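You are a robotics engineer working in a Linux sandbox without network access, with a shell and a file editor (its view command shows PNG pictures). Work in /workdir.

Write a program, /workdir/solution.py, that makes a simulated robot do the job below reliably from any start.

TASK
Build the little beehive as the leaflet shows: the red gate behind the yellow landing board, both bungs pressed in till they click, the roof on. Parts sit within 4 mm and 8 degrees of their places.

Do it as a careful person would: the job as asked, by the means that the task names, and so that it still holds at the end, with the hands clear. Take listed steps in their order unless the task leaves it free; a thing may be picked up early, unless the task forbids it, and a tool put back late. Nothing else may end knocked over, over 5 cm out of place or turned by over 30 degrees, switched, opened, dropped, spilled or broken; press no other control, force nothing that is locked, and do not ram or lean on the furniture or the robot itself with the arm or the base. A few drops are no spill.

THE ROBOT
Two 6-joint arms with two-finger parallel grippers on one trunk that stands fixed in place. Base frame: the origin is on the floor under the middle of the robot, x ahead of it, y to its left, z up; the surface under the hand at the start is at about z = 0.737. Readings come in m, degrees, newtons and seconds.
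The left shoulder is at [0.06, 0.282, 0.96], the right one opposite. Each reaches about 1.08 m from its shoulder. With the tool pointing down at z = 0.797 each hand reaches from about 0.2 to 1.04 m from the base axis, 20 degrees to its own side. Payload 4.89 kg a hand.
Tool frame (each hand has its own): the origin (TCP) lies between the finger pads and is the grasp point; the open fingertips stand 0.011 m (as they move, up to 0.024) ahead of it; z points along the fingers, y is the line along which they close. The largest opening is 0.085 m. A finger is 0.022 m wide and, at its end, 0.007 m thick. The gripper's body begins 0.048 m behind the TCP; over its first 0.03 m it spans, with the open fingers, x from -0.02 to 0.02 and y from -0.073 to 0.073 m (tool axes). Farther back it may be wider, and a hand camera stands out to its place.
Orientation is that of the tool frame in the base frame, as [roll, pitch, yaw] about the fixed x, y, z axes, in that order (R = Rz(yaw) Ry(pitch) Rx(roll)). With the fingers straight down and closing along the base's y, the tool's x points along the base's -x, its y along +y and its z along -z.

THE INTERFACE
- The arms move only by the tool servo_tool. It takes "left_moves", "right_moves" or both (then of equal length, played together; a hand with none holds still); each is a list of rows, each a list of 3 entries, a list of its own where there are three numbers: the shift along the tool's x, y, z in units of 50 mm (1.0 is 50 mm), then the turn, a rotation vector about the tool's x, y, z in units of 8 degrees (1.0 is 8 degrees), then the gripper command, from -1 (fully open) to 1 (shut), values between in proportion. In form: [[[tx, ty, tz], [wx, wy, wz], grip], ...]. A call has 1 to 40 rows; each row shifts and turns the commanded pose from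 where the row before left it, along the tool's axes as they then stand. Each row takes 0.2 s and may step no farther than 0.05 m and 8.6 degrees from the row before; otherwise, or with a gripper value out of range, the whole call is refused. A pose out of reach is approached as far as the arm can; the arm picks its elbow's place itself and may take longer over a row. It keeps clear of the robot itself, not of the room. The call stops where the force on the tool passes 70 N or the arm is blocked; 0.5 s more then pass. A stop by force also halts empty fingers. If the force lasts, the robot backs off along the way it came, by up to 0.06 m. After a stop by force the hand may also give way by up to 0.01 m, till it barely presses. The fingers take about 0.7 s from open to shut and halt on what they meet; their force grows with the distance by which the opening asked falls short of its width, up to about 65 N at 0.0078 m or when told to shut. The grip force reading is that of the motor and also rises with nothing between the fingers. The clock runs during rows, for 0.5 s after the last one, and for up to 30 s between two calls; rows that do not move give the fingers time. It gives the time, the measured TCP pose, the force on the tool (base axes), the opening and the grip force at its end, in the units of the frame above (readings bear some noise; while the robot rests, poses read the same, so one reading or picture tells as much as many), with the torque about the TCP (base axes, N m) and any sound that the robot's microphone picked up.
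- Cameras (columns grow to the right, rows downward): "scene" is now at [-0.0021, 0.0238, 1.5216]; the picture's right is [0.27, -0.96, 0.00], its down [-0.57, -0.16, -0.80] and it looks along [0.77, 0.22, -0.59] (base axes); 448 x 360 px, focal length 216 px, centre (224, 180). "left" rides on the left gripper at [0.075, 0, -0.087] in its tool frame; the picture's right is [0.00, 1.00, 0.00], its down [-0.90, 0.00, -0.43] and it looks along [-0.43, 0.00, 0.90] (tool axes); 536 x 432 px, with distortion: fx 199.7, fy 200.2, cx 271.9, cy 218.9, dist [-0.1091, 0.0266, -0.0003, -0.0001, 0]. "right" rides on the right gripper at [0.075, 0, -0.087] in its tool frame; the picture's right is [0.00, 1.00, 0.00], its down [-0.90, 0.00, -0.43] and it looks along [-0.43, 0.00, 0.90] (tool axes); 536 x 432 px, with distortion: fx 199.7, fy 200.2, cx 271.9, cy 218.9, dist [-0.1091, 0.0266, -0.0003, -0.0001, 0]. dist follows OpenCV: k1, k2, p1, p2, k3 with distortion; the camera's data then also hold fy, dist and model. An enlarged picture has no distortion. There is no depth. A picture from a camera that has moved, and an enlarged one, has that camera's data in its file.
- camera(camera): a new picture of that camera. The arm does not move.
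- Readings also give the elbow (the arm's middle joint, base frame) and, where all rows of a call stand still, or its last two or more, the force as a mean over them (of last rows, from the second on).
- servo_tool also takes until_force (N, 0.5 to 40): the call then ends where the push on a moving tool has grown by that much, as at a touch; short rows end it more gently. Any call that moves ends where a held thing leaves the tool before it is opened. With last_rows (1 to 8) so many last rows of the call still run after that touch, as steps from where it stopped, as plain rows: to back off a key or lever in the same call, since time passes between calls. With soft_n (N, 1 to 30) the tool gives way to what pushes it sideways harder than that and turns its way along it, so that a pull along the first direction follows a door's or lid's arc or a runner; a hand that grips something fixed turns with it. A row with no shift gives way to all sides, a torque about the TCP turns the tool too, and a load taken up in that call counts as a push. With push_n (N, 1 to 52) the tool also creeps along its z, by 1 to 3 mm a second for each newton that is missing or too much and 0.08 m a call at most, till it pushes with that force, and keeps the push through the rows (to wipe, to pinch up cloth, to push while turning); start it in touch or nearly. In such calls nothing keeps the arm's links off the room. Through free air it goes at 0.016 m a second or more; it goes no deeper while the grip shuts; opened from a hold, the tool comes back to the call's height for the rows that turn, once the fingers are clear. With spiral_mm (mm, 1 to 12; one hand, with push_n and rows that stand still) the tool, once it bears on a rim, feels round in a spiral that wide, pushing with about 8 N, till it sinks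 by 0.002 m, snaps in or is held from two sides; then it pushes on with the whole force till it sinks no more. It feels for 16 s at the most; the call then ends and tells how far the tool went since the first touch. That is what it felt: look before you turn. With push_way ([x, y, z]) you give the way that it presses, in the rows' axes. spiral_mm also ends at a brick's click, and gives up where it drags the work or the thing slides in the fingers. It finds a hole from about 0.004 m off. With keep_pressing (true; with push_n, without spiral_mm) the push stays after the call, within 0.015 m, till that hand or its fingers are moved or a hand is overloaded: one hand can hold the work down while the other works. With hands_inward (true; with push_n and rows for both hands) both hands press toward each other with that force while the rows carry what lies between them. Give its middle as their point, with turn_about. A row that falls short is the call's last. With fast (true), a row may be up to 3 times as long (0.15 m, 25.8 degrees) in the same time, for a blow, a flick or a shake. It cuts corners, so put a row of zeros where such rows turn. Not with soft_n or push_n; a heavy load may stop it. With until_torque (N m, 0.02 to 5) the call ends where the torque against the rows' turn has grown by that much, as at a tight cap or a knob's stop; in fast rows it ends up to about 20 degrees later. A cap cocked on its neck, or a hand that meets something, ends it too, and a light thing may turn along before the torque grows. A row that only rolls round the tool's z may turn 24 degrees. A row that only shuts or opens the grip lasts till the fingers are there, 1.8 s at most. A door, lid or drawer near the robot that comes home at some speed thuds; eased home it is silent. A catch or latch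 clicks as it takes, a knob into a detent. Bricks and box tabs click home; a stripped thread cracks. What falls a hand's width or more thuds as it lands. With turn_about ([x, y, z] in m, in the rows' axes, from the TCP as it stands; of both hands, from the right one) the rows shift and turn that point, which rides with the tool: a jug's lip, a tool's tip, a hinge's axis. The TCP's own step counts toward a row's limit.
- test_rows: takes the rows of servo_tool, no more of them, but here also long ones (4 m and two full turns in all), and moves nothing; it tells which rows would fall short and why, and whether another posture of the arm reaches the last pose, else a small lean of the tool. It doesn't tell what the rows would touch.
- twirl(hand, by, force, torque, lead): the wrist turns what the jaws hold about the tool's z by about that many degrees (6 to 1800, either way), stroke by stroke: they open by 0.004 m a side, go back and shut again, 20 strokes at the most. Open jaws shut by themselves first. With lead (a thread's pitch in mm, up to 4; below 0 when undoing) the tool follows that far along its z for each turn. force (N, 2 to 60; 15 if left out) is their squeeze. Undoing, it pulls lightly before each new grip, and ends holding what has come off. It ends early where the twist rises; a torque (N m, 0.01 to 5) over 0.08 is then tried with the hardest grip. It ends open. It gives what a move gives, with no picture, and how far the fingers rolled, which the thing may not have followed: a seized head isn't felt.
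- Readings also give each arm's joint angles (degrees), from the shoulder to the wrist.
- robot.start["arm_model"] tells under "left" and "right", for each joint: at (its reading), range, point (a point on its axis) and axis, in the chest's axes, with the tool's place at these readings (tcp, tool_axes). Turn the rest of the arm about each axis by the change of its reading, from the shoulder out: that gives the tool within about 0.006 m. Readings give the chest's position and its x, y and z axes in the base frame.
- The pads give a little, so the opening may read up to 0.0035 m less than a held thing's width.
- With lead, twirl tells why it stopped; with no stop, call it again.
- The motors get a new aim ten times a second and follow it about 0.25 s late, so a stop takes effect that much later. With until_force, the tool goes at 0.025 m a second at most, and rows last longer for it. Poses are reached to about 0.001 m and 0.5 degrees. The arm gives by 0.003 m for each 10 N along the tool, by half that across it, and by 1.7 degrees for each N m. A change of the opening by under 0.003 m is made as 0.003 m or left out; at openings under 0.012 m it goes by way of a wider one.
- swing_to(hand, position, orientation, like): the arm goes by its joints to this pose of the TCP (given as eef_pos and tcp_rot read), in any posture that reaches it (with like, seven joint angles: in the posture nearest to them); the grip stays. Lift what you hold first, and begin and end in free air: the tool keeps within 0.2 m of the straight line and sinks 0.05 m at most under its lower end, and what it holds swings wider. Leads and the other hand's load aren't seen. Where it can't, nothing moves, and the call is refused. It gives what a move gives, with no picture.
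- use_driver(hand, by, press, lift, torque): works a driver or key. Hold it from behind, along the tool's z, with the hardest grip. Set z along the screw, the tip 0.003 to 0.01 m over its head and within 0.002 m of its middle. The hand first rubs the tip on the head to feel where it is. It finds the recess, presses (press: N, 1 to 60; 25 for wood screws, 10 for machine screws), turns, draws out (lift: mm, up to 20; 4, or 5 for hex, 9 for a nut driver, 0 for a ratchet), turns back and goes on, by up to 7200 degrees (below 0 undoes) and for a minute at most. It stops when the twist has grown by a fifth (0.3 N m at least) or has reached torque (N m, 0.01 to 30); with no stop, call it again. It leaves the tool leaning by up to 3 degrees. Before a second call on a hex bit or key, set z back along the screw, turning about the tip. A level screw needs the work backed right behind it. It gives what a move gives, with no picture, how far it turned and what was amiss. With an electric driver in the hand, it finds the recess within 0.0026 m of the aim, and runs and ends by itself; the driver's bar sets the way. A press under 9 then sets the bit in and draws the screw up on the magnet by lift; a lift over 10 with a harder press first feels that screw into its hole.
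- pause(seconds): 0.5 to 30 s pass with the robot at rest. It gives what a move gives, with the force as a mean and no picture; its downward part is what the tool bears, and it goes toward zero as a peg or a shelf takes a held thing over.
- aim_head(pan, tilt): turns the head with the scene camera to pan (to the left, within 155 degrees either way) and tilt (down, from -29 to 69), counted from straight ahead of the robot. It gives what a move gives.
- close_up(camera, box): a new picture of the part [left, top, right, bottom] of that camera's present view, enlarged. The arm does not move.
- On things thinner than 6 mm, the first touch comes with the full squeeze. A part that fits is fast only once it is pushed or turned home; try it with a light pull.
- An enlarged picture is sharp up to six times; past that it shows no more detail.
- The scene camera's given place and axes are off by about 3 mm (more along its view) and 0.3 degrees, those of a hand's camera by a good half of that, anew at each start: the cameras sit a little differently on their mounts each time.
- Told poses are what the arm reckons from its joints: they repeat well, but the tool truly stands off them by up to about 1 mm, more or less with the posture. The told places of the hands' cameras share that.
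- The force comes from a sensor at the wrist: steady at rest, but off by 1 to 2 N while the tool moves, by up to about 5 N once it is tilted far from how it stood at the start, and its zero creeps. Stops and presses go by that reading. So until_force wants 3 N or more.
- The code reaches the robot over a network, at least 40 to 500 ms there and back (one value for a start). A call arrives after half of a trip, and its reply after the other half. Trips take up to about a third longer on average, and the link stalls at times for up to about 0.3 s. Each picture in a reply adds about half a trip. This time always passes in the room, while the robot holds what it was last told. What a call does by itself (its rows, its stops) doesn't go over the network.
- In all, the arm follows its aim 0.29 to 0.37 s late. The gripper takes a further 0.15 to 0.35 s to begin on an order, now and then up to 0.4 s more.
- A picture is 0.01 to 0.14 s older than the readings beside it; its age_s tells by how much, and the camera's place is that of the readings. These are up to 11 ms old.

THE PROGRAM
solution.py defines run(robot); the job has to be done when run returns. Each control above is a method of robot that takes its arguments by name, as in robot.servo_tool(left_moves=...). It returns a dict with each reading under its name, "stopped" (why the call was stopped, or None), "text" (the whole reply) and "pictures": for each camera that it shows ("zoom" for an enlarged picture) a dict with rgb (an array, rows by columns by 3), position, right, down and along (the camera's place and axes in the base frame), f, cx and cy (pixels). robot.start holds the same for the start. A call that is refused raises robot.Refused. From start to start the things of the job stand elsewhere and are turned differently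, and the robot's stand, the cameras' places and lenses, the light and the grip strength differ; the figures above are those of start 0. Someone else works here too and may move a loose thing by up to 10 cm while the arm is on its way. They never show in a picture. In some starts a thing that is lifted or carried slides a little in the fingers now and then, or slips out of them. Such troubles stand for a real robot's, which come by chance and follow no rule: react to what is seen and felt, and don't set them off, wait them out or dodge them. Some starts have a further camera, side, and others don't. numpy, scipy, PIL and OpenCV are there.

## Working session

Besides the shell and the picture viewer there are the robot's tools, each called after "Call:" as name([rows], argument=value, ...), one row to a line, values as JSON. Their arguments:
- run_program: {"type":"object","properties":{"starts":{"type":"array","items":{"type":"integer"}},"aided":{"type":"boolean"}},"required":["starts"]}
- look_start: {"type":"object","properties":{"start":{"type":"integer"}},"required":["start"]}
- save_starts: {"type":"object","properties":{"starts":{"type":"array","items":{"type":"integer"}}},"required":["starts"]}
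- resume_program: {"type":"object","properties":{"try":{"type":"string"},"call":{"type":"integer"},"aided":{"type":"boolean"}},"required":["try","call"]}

Start 0 reads:
t: 0.0
left_eef_pos: [0.5351, 0.2851, 1.0013]
left_tcp_rot: [-179.9, 0.0, -179.8]
left_force: [0.0, 0.0, 0.0]
left_wrist_torque: [0.0, 0.0, 0.0]
left_grip_width: 0.0851
left_gripper_force: 0.1
left_joint angles: [0.1, 1.3, 0.0, 109.8, 111.2, 89.9, 0.2]
left_elbow: [0.07, 0.4132, 1.3853]
right_eef_pos: [0.5272, -0.1908, 1.0769]
right_tcp_rot: [-180.0, 0.1, -180.0]
right_force: [0.0, 0.0, 0.0]
right_wrist_torque: [0.0, 0.0, 0.0]
right_grip_width: 0.0851
right_gripper_force: 0.0
right_joint angles: [11.2, 2.2, 0.0, 97.5, 99.8, 90.0, 11.3]
right_elbow: [0.0741, -0.4099, 1.385]
chest position: [-0.0001, 0.0, 0.9599]
chest axes: [[1.0, -0.0002, 0.0], [0.0002, 1.0, 0.0], [0.0, 0.0, 1.0]]
head pan, tilt: [15.8, 36.5]
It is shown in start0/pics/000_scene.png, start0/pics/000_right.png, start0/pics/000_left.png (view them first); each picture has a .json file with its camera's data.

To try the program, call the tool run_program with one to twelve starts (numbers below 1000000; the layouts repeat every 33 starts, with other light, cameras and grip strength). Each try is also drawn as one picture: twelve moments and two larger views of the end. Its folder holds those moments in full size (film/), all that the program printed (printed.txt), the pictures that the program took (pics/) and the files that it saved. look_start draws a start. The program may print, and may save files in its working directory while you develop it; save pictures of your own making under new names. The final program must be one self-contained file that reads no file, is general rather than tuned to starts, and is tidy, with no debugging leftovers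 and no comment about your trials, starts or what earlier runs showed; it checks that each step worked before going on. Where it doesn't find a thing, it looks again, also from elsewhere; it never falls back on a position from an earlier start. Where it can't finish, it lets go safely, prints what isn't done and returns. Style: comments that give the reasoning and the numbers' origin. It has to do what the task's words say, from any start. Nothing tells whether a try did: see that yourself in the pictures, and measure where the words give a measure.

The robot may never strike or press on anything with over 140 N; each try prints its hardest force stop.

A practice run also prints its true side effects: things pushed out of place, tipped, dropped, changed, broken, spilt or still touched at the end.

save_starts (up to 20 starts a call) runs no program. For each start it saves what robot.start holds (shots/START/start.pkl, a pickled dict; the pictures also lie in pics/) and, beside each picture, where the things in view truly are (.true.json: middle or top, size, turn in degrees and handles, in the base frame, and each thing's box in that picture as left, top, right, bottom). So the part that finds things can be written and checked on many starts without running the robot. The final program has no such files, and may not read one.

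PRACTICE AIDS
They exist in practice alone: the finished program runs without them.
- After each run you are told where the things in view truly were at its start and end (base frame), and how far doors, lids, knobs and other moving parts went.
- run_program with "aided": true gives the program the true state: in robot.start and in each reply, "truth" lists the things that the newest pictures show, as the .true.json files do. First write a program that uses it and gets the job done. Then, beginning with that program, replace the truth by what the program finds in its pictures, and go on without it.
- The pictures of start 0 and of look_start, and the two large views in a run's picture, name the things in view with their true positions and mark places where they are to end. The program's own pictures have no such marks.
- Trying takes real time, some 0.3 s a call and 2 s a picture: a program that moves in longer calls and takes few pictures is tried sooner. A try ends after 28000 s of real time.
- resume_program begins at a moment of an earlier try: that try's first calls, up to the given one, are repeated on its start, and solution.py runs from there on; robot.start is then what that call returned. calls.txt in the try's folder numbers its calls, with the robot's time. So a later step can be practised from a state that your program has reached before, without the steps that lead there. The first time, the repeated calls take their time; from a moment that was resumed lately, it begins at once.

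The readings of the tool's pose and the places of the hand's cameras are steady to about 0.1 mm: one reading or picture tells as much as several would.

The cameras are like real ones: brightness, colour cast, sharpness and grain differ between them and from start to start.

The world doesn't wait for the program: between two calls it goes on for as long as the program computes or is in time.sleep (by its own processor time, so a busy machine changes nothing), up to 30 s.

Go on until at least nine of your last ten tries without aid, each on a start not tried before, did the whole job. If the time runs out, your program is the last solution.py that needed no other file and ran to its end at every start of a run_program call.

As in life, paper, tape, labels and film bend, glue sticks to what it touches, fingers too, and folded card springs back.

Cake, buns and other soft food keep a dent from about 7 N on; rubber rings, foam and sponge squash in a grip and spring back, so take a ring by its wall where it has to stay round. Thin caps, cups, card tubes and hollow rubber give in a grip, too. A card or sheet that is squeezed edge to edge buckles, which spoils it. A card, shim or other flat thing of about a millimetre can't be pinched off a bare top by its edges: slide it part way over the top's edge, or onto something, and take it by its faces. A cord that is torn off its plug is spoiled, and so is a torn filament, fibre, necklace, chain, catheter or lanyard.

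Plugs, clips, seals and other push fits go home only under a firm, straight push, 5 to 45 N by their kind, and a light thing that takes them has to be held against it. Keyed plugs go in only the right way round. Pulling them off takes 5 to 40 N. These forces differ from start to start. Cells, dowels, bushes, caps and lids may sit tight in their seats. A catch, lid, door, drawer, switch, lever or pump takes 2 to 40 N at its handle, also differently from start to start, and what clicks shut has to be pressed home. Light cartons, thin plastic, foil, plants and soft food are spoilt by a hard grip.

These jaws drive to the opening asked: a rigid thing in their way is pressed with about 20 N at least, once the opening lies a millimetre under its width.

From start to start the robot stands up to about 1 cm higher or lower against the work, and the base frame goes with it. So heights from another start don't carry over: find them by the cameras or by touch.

```bash
cd /workdir; ls -laR . | head -50; for f in start0/pics/*.json; do echo $f; cat $f; echo; done; nproc; python3 -c "import cv2, scipy; print(cv2.__version__, scipy.__version__)"
```

```text
.:
total 16
drwxr-xr-x  4 agent agent 4096 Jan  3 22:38 .
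drwxr-xr-x 22 root  root  4096 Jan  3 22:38 ..
drwxr-xr-x  2 agent agent 4096 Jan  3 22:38 pics
drwxr-xr-x  3 agent agent 4096 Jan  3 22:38 start0

./pics:
total 8
drwxr-xr-x 2 agent agent 4096 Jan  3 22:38 .
drwxr-xr-x 4 agent agent 4096 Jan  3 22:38 ..

./start0:
total 12
drwxr-xr-x 3 agent agent 4096 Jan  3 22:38 .
drwxr-xr-x 4 agent agent 4096 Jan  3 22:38 ..
drwxr-xr-x 2 agent agent 4096 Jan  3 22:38 pics

./start0/pics:
total 972
drwxr-xr-x 2 agent agent   4096 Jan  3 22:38 .
drwxr-xr-x 3 agent agent   4096 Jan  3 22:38 ..
-rw-r--r-- 1 agent agent    275 Jan  1  1970 000_left.json
-rw-r--r-- 1 agent agent 341615 Jan  1  1970 000_left.png
-rw-r--r-- 1 agent agent    277 Jan  1  1970 000_right.json
-rw-r--r-- 1 agent agent 310989 Jan  1  1970 000_right.png
-rw-r--r-- 1 agent agent    198 Jan  1  1970 000_scene.json
-rw-r--r-- 1 agent agent 318927 Jan  1  1970 000_scene.png
start0/pics/000_left.json
{"position": [0.46, 0.2843, 1.0887], "right": [-0.0023, 1.0, -0.0015], "down": [0.9026, 0.0027, 0.4306], "along": [0.4306, -0.0004, -0.9026], "f": 199.7, "cx": 271.9, "cy": 218.9, "fy": 200.2, "dist": [-0.1091, 0.0266, -0.0003, -0.0001, 0], "model": "radial", "age_s": 0.127}
start0/pics/000_right.json
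{"position": [0.452, -0.1899, 1.1651], "right": [0.0009, 1.0, -0.0002], "down": [0.9017, -0.0008, 0.4323], "along": [0.4323, -0.0006, -0.9017], "f": 199.7, "cx": 271.9, "cy": 218.9, "fy": 200.2, "dist": [-0.1091, 0.0266, -0.0003, -0.0001, 0], "model": "radial", "age_s": 0.116}
start0/pics/000_scene.json
{"position": [-0.0021, 0.0238, 1.5216], "right": [0.2725, -0.9622, 0.0], "down": [-0.5719, -0.162, -0.8042], "along": [0.7737, 0.2191, -0.5944], "f": 216.1, "cx": 224.0, "cy": 180.0, "age_s": 0.113}
2
4.12.0 1.16.1
```

View /workdir/start0/pics/000_scene.png

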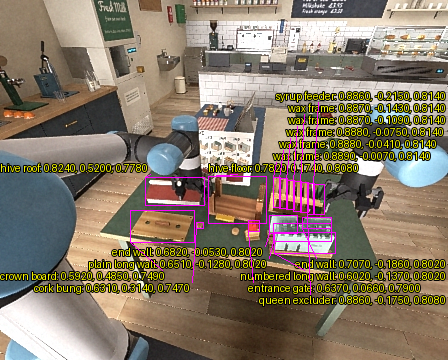

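View /workdir/start0/pics/000_right.png

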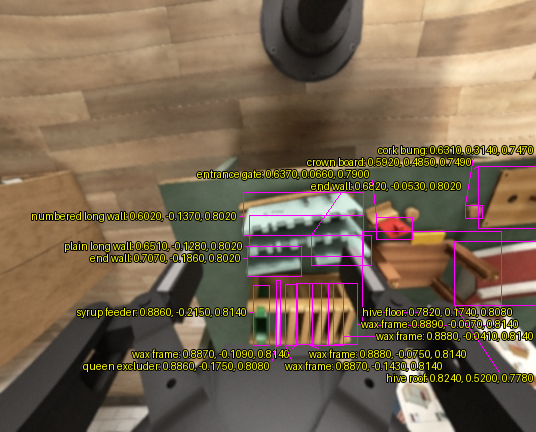

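View /workdir/start0/pics/000_left.png

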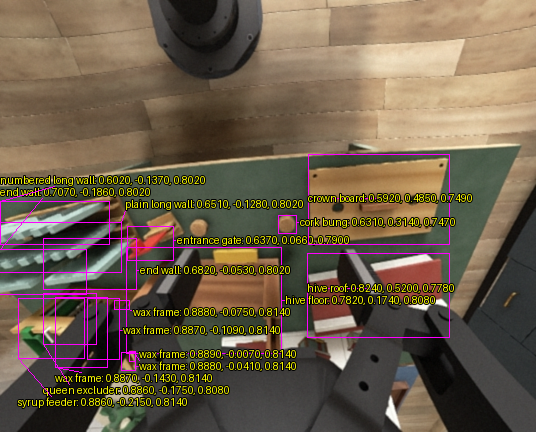

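Call:
save_starts(starts=[0,1,2,3,4,5,6,7,8,9,10,11,12,13,14,15,16,17,18,19])

```text
shots/0: start.pkl, pics/000_scene.true.json, pics/000_right.true.json, pics/000_left.true.json
shots/1: start.pkl, pics/000_scene.true.json, pics/000_right.true.json, pics/000_left.true.json
shots/2: start.pkl, pics/000_scene.true.json, pics/000_right.true.json, pics/000_left.true.json
shots/3: start.pkl, pics/000_scene.true.json, pics/000_right.true.json, pics/000_left.true.json
shots/4: start.pkl, pics/000_scene.true.json, pics/000_right.true.json, pics/000_left.true.json
shots/5: start.pkl, pics/000_scene.true.json, pics/000_right.true.json, pics/000_left.true.json
shots/6: start.pkl, pics/000_scene.true.json, pics/000_right.true.json, pics/000_left.true.json
shots/7: start.pkl, pics/000_scene.true.json, pics/000_right.true.json, pics/000_left.true.json
shots/8: start.pkl, pics/000_scene.true.json, pics/000_right.true.json, pics/000_left.true.json
shots/9: start.pkl, pics/000_scene.true.json, pics/000_right.true.json, pics/000_left.true.json
shots/10: start.pkl, pics/000_scene.true.json, pics/000_right.true.json, pics/000_left.true.json
shots/11: start.pkl, pics/000_scene.true.json, pics/000_right.true.json, pics/000_left.true.json
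shots/12: start.pkl, pics/000_scene.true.json, pics/000_right.true.json, pics/000_left.true.json
shots/13: start.pkl, pics/000_scene.true.json, pics/000_right.true.json, pics/000_left.true.json
shots/14: start.pkl, pics/000_scene.true.json, pics/000_right.true.json, pics/000_left.true.json
shots/15: start.pkl, pics/000_scene.true.json, pics/000_right.true.json, pics/000_left.true.json
shots/16: start.pkl, pics/000_scene.true.json, pics/000_right.true.json, pics/000_left.true.json
shots/17: start.pkl, pics/000_scene.true.json, pics/000_right.true.json, pics/000_left.true.json
shots/18: start.pkl, pics/000_scene.true.json, pics/000_right.true.json, pics/000_left.true.json
shots/19: start.pkl, pics/000_scene.true.json, pics/000_right.true.json, pics/000_left.true.json
```

```bash
cd /workdir; cat > solution.py <<'EOF'
import pickle
def run(robot):
    print(robot.start["text"])
    print(robot.start.keys())
    print(robot.start["arm_model"])
    print(robot.start.get("truth"))
    for box in ([190,115,265,180],[195,125,235,157],[222,125,262,157],[195,147,235,179],[222,147,262,179],[195,165,275,235],[260,165,340,229],[260,200,340,264],[125,165,215,250],[220,205,275,250]):
        r=robot.close_up(camera="scene",box=box)
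        print(r["text"])
EOF
```

```text
(no output)
```

Call:
run_program(starts=[0], aided=true)

```text
start 0: the program ran to its end; ended at 3 s after 10 calls; force stops 0; side effects: none; picture: runs/002_start0/film.png
truly, at the start (base frame, m): hive floor middle [0.782, 0.174, 0.808], turned -88.0 degrees; end wall middle [0.682, -0.053, 0.802], turned -79.0 degrees; end wall middle [0.707, -0.186, 0.802], turned -79.0 degrees; plain long wall middle [0.651, -0.128, 0.802], turned -79.0 degrees; numbered long wall middle [0.602, -0.137, 0.802], turned -79.0 degrees; entrance gate middle [0.637, 0.066, 0.79], turned -68.0 degrees; wax frame middle [0.889, -0.007, 0.814], turned -91.0 degrees; wax frame middle [0.888, -0.041, 0.814], turned -91.0 degrees; wax frame middle [0.888, -0.075, 0.814], turned -91.0 degrees; wax frame middle [0.887, -0.109, 0.814], turned -91.0 degrees; wax frame middle [0.887, -0.143, 0.814], turned -91.0 degrees; queen excluder middle [0.886, -0.175, 0.808], turned -91.0 degrees; syrup feeder middle [0.886, -0.215, 0.814], turned -91.0 degrees; crown board middle [0.592, 0.485, 0.749], turned -84.0 degrees; hive roof middle [0.824, 0.52, 0.778], turned -79.0 degrees; cork bung middle [0.631, 0.314, 0.747], turned -86.0 degrees
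truly, at the end (base frame, m): hive floor middle [0.782, 0.174, 0.808], turned -88.0 degrees; end wall middle [0.682, -0.053, 0.802], turned -79.0 degrees; end wall middle [0.707, -0.186, 0.802], turned -79.0 degrees; plain long wall middle [0.651, -0.128, 0.802], turned -79.0 degrees; numbered long wall middle [0.602, -0.137, 0.802], turned -79.0 degrees; entrance gate middle [0.637, 0.066, 0.79], turned -68.0 degrees; wax frame middle [0.889, -0.007, 0.814], turned -91.0 degrees; wax frame middle [0.888, -0.041, 0.814], turned -91.0 degrees; wax frame middle [0.888, -0.075, 0.814], turned -91.0 degrees; wax frame middle [0.887, -0.109, 0.814], turned -91.0 degrees; wax frame middle [0.887, -0.143, 0.814], turned -91.0 degrees; queen excluder middle [0.886, -0.175, 0.808], turned -91.0 degrees; syrup feeder middle [0.886, -0.215, 0.814], turned -91.0 degrees; crown board middle [0.592, 0.485, 0.749], turned -84.0 degrees; hive roof middle [0.824, 0.52, 0.778], turned -79.0 degrees; cork bung middle [0.631, 0.314, 0.747], turned -86.0 degrees
top_z': [0.745, 0.86]}, {'name': 'end wall', 'centre': [0.707, -0.186, 0.802], 'size': [0.104, 0.01, 0.115], 'yaw': -79.0, 'tilt': 0, 'foot_top_z': [0.745, 0.86]}, {'name': 'plain long wall', 'centre': [0.651, -0.128, 0.802], 'size': [0.21, 0.01, 0.115], 'yaw': -79.0, 'tilt': 0, 'foot_top_z': [0.745, 0.86]}, {'name': 'numbered long wall', 'centre': [0.602, -0.137, 0.802], 'size': [0.21, 0.018, 0.115], 'yaw': -79.0, 'tilt': 0, 'foot_top_z': [0.745, 0.86]}, {'name': 'entrance gate', 'centre': [0.637, 0.066, 0.79], 'size': [0.044, 0.022, 0.09], 'yaw': -68.0, 'tilt': 1, 'foot_top_z': [0.745, 0.835]}, {'name': 'wax frame', 'centre': [0.889, -0.007, 0.814], 'size': [0.016, 0.131, 0.098], 'yaw': -91.0, 'tilt': 0, 'foot_top_z': [0.765,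 0.863]}, {'name': 'wax frame', 'centre': [0.888, -0.041, 0.814], 'size': [0.016, 0.131, 0.098], 'yaw': -91.0, 'tilt': 0, 'foot_top_z': [0.765, 0.863]}, {'name': 'wax frame', 'centre': [0.888, -0.075, 0.814], 'size': [0.016, 0.131, 0.098], 'yaw': -91.0, 'tilt': 0, 'foot_top_z': [0.765, 0.863]}, {'name': 'wax frame', 'centre': [0.887, -0.109, 0.814], 'size': [0.016, 0.131, 0.098], 'yaw': -91.0, 'tilt': 0, 'foot_top_z': [0.765, 0.863]}, {'name': 'wax frame', 'centre': [0.887, -0.143, 0.814], 'size': [0.016, 0.131, 0.098], 'yaw': -91.0, 'tilt': 0, 'foot_top_z': [0.765, 0.863]}, {'name': 'queen excluder', 'centre': [0.886, -0.175, 0.808], 'size': [0.006, 0.131, 0.11], 'yaw': -91.0, 'tilt': 0, 'foot_top_z': [0.753, 0.863]}, {'name': 'syrup feeder', 'centre': [0.886, -0.215, 0.814], 'size': [0.034, 0.131, 0.098], 'yaw': -91.0, 'tilt': 0, 'foot_top_z': [0.765, 0.863]}, {'name': 'crown board', 'centre': [0.592, 0.485, 0.749], 'size': [0.256, 0.15, 0.024], 'yaw': -84.0, 'tilt': 0, 'foot_top_z': [0.737, 0.761]}, {'name': 'hive roof', 'centre': [0.824, 0.52, 0.778], 'size': [0.286, 0.188, 0.083], 'yaw': -79.0, 'tilt': 0, 'foot_top_z': [0.737, 0.82]}, {'name': 'cork bung', 'centre': [0.631, 0.314, 0.747], 'size': [0.032, 0.031, 0.02], 'yaw': -86.0, 'tilt': 0, 'foot_top_z': [0.737, 0.757]}]
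5.54 times; it has an f, cx and cy of its own
11.20 times; it has an f, cx and cy of its own
11.20 times; it has an f, cx and cy of its own
11.20 times; it has an f, cx and cy of its own
11.20 times; it has an f, cx and cy of its own
5.14 times; it has an f, cx and cy of its own
5.60 times; it has an f, cx and cy of its own
5.60 times; it has an f, cx and cy of its own
4.24 times; it has an f, cx and cy of its own
8.00 times; it has an f, cx and cy of its own
```

```bash
cd /workdir; ls -R runs/002_start0 | head -60; head -c 7000 runs/002_start0/printed.txt; echo; cat shots/0/pics/000_scene.true.json | head -c 2500
```

```text
runs/002_start0:
calls.txt
film
film.png
pics
printed.txt
solution.py

runs/002_start0/film:
00_0s.png
01_0s.png
02_0s.png
03_0s.png
04_0s.png
05_0s.png
06_3s.png
07_3s.png
08_3s.png
09_3s.png
10_3s.png
11_3s.png

runs/002_start0/pics:
000_left.json
000_left.png
000_right.json
000_right.png
000_scene.json
000_scene.png
001_zoom.json
001_zoom.png
002_zoom.json
002_zoom.png
003_zoom.json
003_zoom.png
004_zoom.json
004_zoom.png
005_zoom.json
005_zoom.png
006_zoom.json
006_zoom.png
007_zoom.json
007_zoom.png
008_zoom.json
008_zoom.png
009_zoom.json
009_zoom.png
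010_zoom.json
010_zoom.png
t: 0.0
left_eef_pos: [0.5351, 0.2851, 1.0013]
left_tcp_rot: [-179.9, 0.0, -179.8]
left_force: [0.0, 0.0, 0.0]
left_wrist_torque: [0.0, 0.0, 0.0]
left_grip_width: 0.0851
left_gripper_force: 0.1
left_joint angles: [0.1, 1.3, 0.0, 109.8, 111.2, 89.9, 0.2]
left_elbow: [0.07, 0.4132, 1.3853]
right_eef_pos: [0.5272, -0.1908, 1.0769]
right_tcp_rot: [-180.0, 0.1, -180.0]
right_force: [0.0, 0.0, 0.0]
right_wrist_torque: [0.0, 0.0, 0.0]
right_grip_width: 0.0851
right_gripper_force: 0.0
right_joint angles: [11.2, 2.2, 0.0, 97.5, 99.8, 90.0, 11.3]
right_elbow: [0.0741, -0.4099, 1.385]
chest position: [-0.0001, 0.0, 0.9599]
chest axes: [[1.0, -0.0002, 0.0], [0.0002, 1.0, 0.0], [0.0, 0.0, 1.0]]
head pan, tilt: [15.8, 36.5]
dict_keys(['stopped', 'text', 't', 'left_eef_pos', 'left_tcp_rot', 'left_force', 'left_wrist_torque', 'left_grip_width', 'left_gripper_force', 'left_joint angles', 'left_elbow', 'right_eef_pos', 'right_tcp_rot', 'right_force', 'right_wrist_torque', 'right_grip_width', 'right_gripper_force', 'right_joint angles', 'right_elbow', 'chest position', 'chest axes', 'head pan, tilt', 'truth', 'pictures', 'arm_model'])
{'left': {'at': [0.06, 1.33, 0.0, 109.84, 111.15, 89.94, 0.23], 'range': [[-170.0, 170.0], [-95.0, 112.0], [0.0, 0.0], [2.0, 164.0], [-66.0, 273.0], [-170.0, 170.0], [-175.0, 175.0]], 'point': [[0.06, 0.42, 0.0], [0.0599, 0.282, 0.0], [0.0599, 0.282, 0.0], [0.0698, 0.413, 0.4249], [0.4354, 0.4126, 0.2833], [0.4353, 0.2856, 0.2833], [0.5352, 0.2854, 0.1833]], 'axis': [[0.0, 0.0, -1.0], [0.001, 1.0, 0.0], [0.0, 0.0, 0.0], [0.001, 1.0, 0.0], [-0.001, -1.0, 0.0], [1.0, -0.001, -0.0002], [0.0002, 0.001, 1.0]], 'slides': [False, False, False, False, False, False, False], 'tcp': [0.5352, 0.2853, 0.0413], 'tool_axes': [[-1.0, -0.0029, 0.0002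], [-0.0029, 1.0, -0.001], [-0.0002, -0.001, -1.0]]}, 'right': {'at': [11.24, 2.19, 0.0, 97.5, 99.77, 90.02, 11.25], 'range': [[-170.0, 170.0], [-95.0, 112.0], [0.0, 0.0], [2.0, 164.0], [-66.0, 273.0], [-170.0, 170.0], [-175.0, 175.0]], 'point': [[0.06, -0.42, 0.0], [0.0331, -0.2846, 0.0], [0.0331, -0.2846, 0.0], [0.0745, -0.41, 0.4247], [0.4535, -0.3346, 0.3588], [0.4288, -0.2101, 0.3588], [0.527, -0.1906, 0.2589]], 'axis': [[0.0, 0.0, 1.0], [-0.195, 0.9808, 0.0], [0.0, 0.0, 0.0], [-0.195, 0.9808, 0.0], [0.195, -0.9808, 0.0], [-0.9808, -0.195, -0.0015], [0.0016, 0.0, -1.0]], 'slides': [False, False, False, False, False, False, False], 'tcp': [0.5272, -0.1906, 0.1169], 'tool_axes': [[-1.0, 0.0001, -0.0016], [0.0001, 1.0, 0.0], [0.0016, 0.0, -1.0]]}}
[{'name': 'hive floor', 'centre': [0.782, 0.174, 0.808], 'size': [0.256, 0.18, 0.142], 'yaw': -88.0, 'tilt': 0, 'foot_top_z': [0.737, 0.879]}, {'name': 'end wall', 'centre': [0.682, -0.053, 0.802], 'size': [0.104, 0.01, 0.115], 'yaw': -79.0, 'tilt': 0, 'foot_top_z': [0.745, 0.86]}, {'name': 'end wall', 'centre': [0.707, -0.186, 0.802], 'size': [0.104, 0.01, 0.115], 'yaw': -79.0, 'tilt': 0, 'foot_top_z': [0.745, 0.86]}, {'name': 'plain long wall', 'centre': [0.651, -0.128, 0.802], 'size': [0.21, 0.01, 0.115], 'yaw': -79.0, 'tilt': 0, 'foot_top_z': [0.745, 0.86]}, {'name': 'numbered long wall', 'centre': [0.602, -0.137, 0.802], 'size': [0.21, 0.018, 0.115], 'yaw': -79.0, 'tilt': 0, 'foot_top_z': [0.745, 0.86]}, {'name': 'entrance gate', 'centre': [0.637, 0.066, 0.79], 'size': [0.044, 0.022, 0.09], 'yaw': -68.0, 'tilt': 1, 'foot_top_z': [0.745, 0.835]}, {'name': 'wax frame', 'centre': [0.889, -0.007, 0.814], 'size': [0.016, 0.131, 0.098], 'yaw': -91.0, 'tilt': 0, 'foot_top_z': [0.765, 0.863]}, {'name': 'wax frame', 'centre': [0.888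, -0.041, 0.814], 'size': [0.016, 0.131, 0.098], 'yaw': -91.0, 'tilt': 0, 'foot_top_z': [0.765, 0.863]}, {'name': 'wax frame', 'centre': [0.888, -0.075, 0.814], 'size': [0.016, 0.131, 0.098], 'yaw': -91.0, 'tilt': 0, 'foot_top_z': [0.765, 0.863]}, {'name': 'wax frame', 'centre': [0.887, -0.109, 0.814], 'size': [0.016, 0.131, 0.098], 'yaw': -91.0, 'tilt': 0, 'foot_top_z': [0.765, 0.863]}, {'name': 'wax frame', 'centre': [0.887, -0.143, 0.814], 'size': [0.016, 0.131, 0.098], 'yaw': -91.0, 'tilt': 0, 'foot_top_z': [0.765, 0.863]}, {'name': 'queen excluder', 'centre': [0.886, -0.175, 0.808], 'size': [0.006, 0.131, 0.11], 'yaw': -91.0, 'tilt': 0, 'foot_top_z': [0.753, 0.863]}, {'name': 'syrup feeder', 'centre': [0.886, -0.215, 0.814], 'size': [0.034, 0.131, 0.098], 'yaw': -91.0, 'tilt': 0, 'foot_top_z': [0.765, 0.863]}, {'name': 'crown board', 'centre': [0.592, 0.485, 0.749], 'size': [0.256, 0.15, 0.024], 'yaw': -84.0, 'tilt': 0, 'foot_top_z': [0.737, 0.761]}, {'name': 'hive roof', 'centre': [0.824, 0.52, 0.778], 'size': [0.286, 0.188, 0.083], 'yaw': -79.0, 'tilt': 0, 'foot_top_z': [0.737, 0.82]}, {'name': 'cork bung', 'centre': [0.631, 0.314, 0.747], 'size': [0.032, 0.031, 0.02], 'yaw': -86.0, 'tilt': 0, 'foot_top_z': [0.737, 0.757]}]
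5.54 times; it has an f, cx and cy of its own
11.20 times; it has an f, cx and cy of its own
11.20 times; it has an f, cx and cy of its own
11.20 times; it has an f, cx and cy of its own
11.20 times; it has an f, cx and cy of its own
5.14 times; it has an f, cx and cy of its own
5.60 times; it has an f, cx and cy of its own
5.60 times; it has an f, cx and cy of its own
4.24 times; it has an f, cx and cy of its own
8.00 times; it has an f, cx and cy of its own

{"time_s": 0.0, "things": [{"name": "hive floor", "centre": [0.782, 0.174, 0.808], "size": [0.256, 0.18, 0.142], "yaw": -88.0, "tilt": 0, "foot_top_z": [0.737, 0.879], "box": [208, 176, 266, 223]}, {"name": "end wall", "centre": [0.682, -0.053, 0.802], "size": [0.104, 0.01, 0.115], "yaw": -79.0, "tilt": 0, "foot_top_z": [0.745, 0.86], "box": [269, 215, 297, 233]}, {"name": "end wall", "centre": [0.707, -0.186, 0.802], "size": [0.104, 0.01, 0.115], "yaw": -79.0, "tilt": 0, "foot_top_z": [0.745, 0.86], "box": [302, 217, 331, 228]}, {"name": "plain long wall", "centre": [0.651, -0.128, 0.802], "size": [0.21, 0.01, 0.115], "yaw": -79.0, "tilt": 0, "foot_top_z": [0.745, 0.86], "box": [273, 223, 331, 241]}, {"name": "numbered long wall", "centre": [0.602, -0.137, 0.802], "size": [0.21, 0.018, 0.115], "yaw": -79.0, "tilt": 0, "foot_top_z": [0.745, 0.86], "box": [274, 232, 335, 253]}, {"name": "entrance gate", "centre": [0.637, 0.066, 0.79], "size": [0.044, 0.022, 0.09], "yaw": -68.0, "tilt": 1, "foot_top_z": [0.745, 0.835], "box": [248, 220, 259, 231]}, {"name": "wax frame", "centre": [0.889, -0.007, 0.814], "size": [0.016, 0.131, 0.098], "yaw": -91.0, "tilt": 0, "foot_top_z": [0.765, 0.863], "box": [273, 177, 280, 207]}, {"name": "wax frame", "centre": [0.888, -0.041, 0.814], "size": [0.016, 0.131, 0.098], "yaw": -91.0,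 "tilt": 0, "foot_top_z": [0.765, 0.863], "box": [279, 178, 287, 208]}, {"name": "wax frame", "centre": [0.888, -0.075, 0.814], "size": [0.016, 0.131, 0.098], "yaw": -91.0, "tilt": 0, "foot_top_z": [0.765, 0.863], "box": [286, 180, 294, 209]}, {"name": "wax frame", "centre": [0.887, -0.109, 0.814], "size": [0.016, 0.131, 0.098], "yaw": -91.0, "tilt": 0, "foot_top_z": [0.765, 0.863], "box": [293, 181, 301, 211]}, {"name": "wax frame", "centre": [0.887, -0.143, 0.814], "size": [0.016, 0.131, 0.098], "yaw": -91.0, "tilt": 0, "foot_top_z": [0.765, 0.863], "box": [300, 182, 308, 212]}, {"name": "queen excluder", "centre": [0.886, -0.175, 0.808], "size": [0.006, 0.131, 0.11], "yaw": -91.0, "tilt": 0, "foot_top_z": [0.753, 0.863], "box": [307, 183, 314, 214]}, {"name": "syrup feeder", "centre": [0.886, -0.215, 0.814], "size": [0.034, 0.131, 0.098], "yaw": -91.0, "tilt": 0, "foot_top_z": [0.765, 0.863], "box": [313, 184, 324, 214]}, {"name": "crown board", "centre": [0.592, 0.485, 0.749], "size": [0.256, 0.15, 0.024], "yaw": -84.0, "tilt": 0, "foot_top_z": [0.737, 0.761], "box": [130, 210, 194, 242]}, {"name": "hive roof", "centre": [0.824, 0.52, 0.778], 
```

View /workdir/runs/002_start0/film.png

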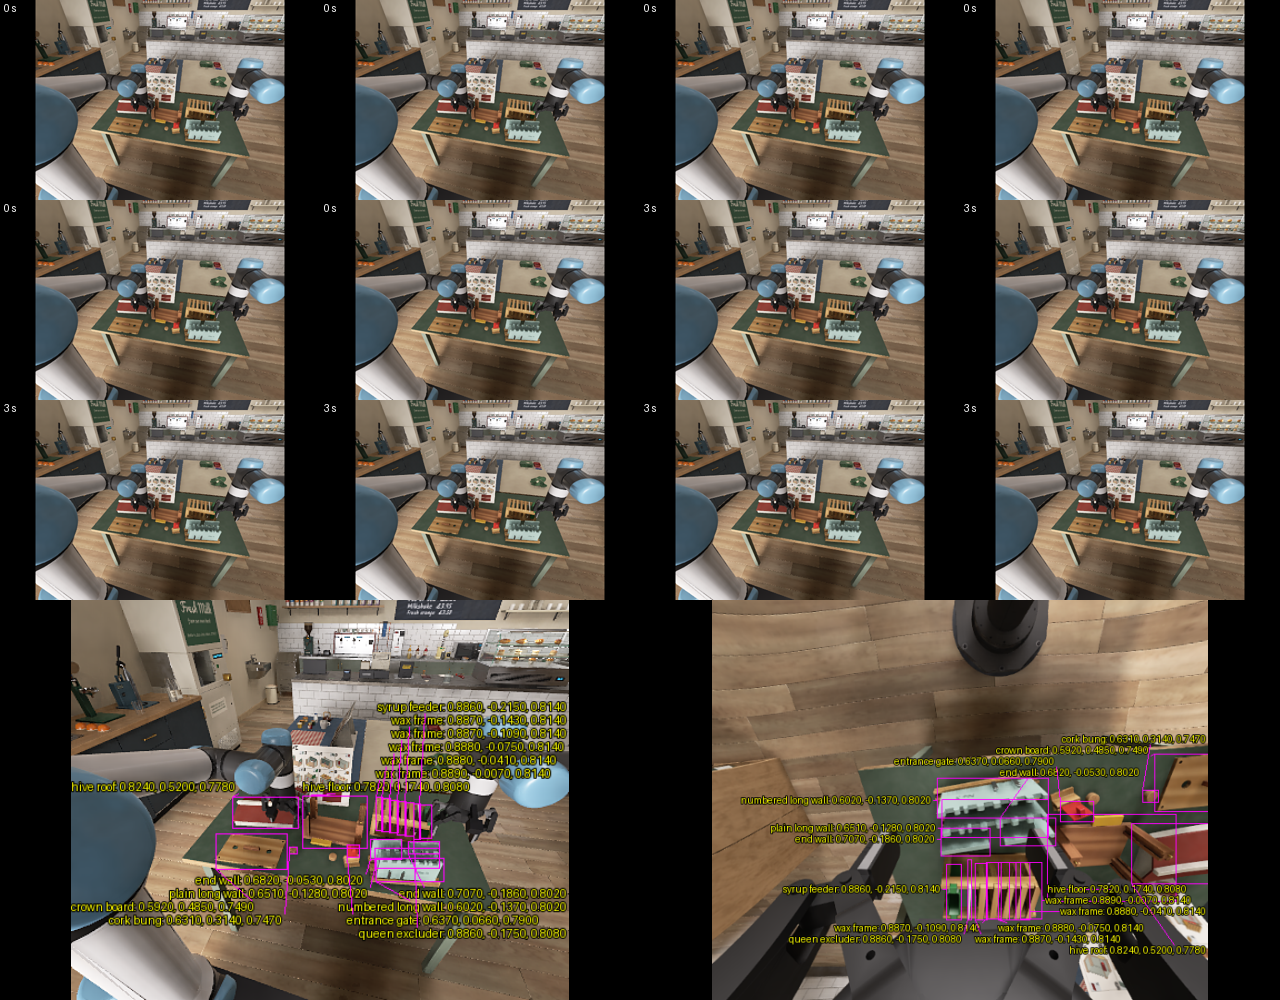

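```bash
cd /workdir; mkdir -p tmp; cat > mont.py <<'EOF'
import sys,cv2,numpy as np
# mont.py out cols scale files...
out,cols,sc=sys.argv[1],int(sys.argv[2]),float(sys.argv[3])
ims=[cv2.imread(f) for f in sys.argv[4:]]
ims=[cv2.resize(i,None,fx=sc,fy=sc,interpolation=cv2.INTER_CUBIC if sc>1 else cv2.INTER_AREA) for i in ims]
h=max(i.shape[0] for i in ims);w=max(i.shape[1] for i in ims)
rows=(len(ims)+cols-1)//cols
M=np.zeros((rows*h,cols*w,3),np.uint8)
for k,i in enumerate(ims):
    M[(k//cols)*h:(k//cols)*h+i.shape[0],(k%cols)*w:(k%cols)*w+i.shape[1]]=i
    n='/'.join(sys.argv[4+k].split('/')[-3::2])
    cv2.putText(M,n,((k%cols)*w+3,(k//cols)*h+12),cv2.FONT_HERSHEY_SIMPLEX,0.4,(0,255,255),1)
cv2.imwrite(out,M)
EOF
python3 mont.py tmp/a.png 1 3 runs/002_start0/pics/001_zoom.png; python3 mont.py tmp/b.png 3 1.4 runs/002_start0/pics/00[6-9]_zoom.png runs/002_start0/pics/010_zoom.png; cat runs/002_start0/pics/001_zoom.json
```

```text
{"position": [-0.0021, 0.0238, 1.5216], "right": [0.2727, -0.9621, 0.0], "down": [-0.5719, -0.1621, -0.8042], "along": [0.7737, 0.2193, -0.5944], "f": 1196.9, "cx": 204.6, "cy": 360.0, "age_s": 0.134}
```

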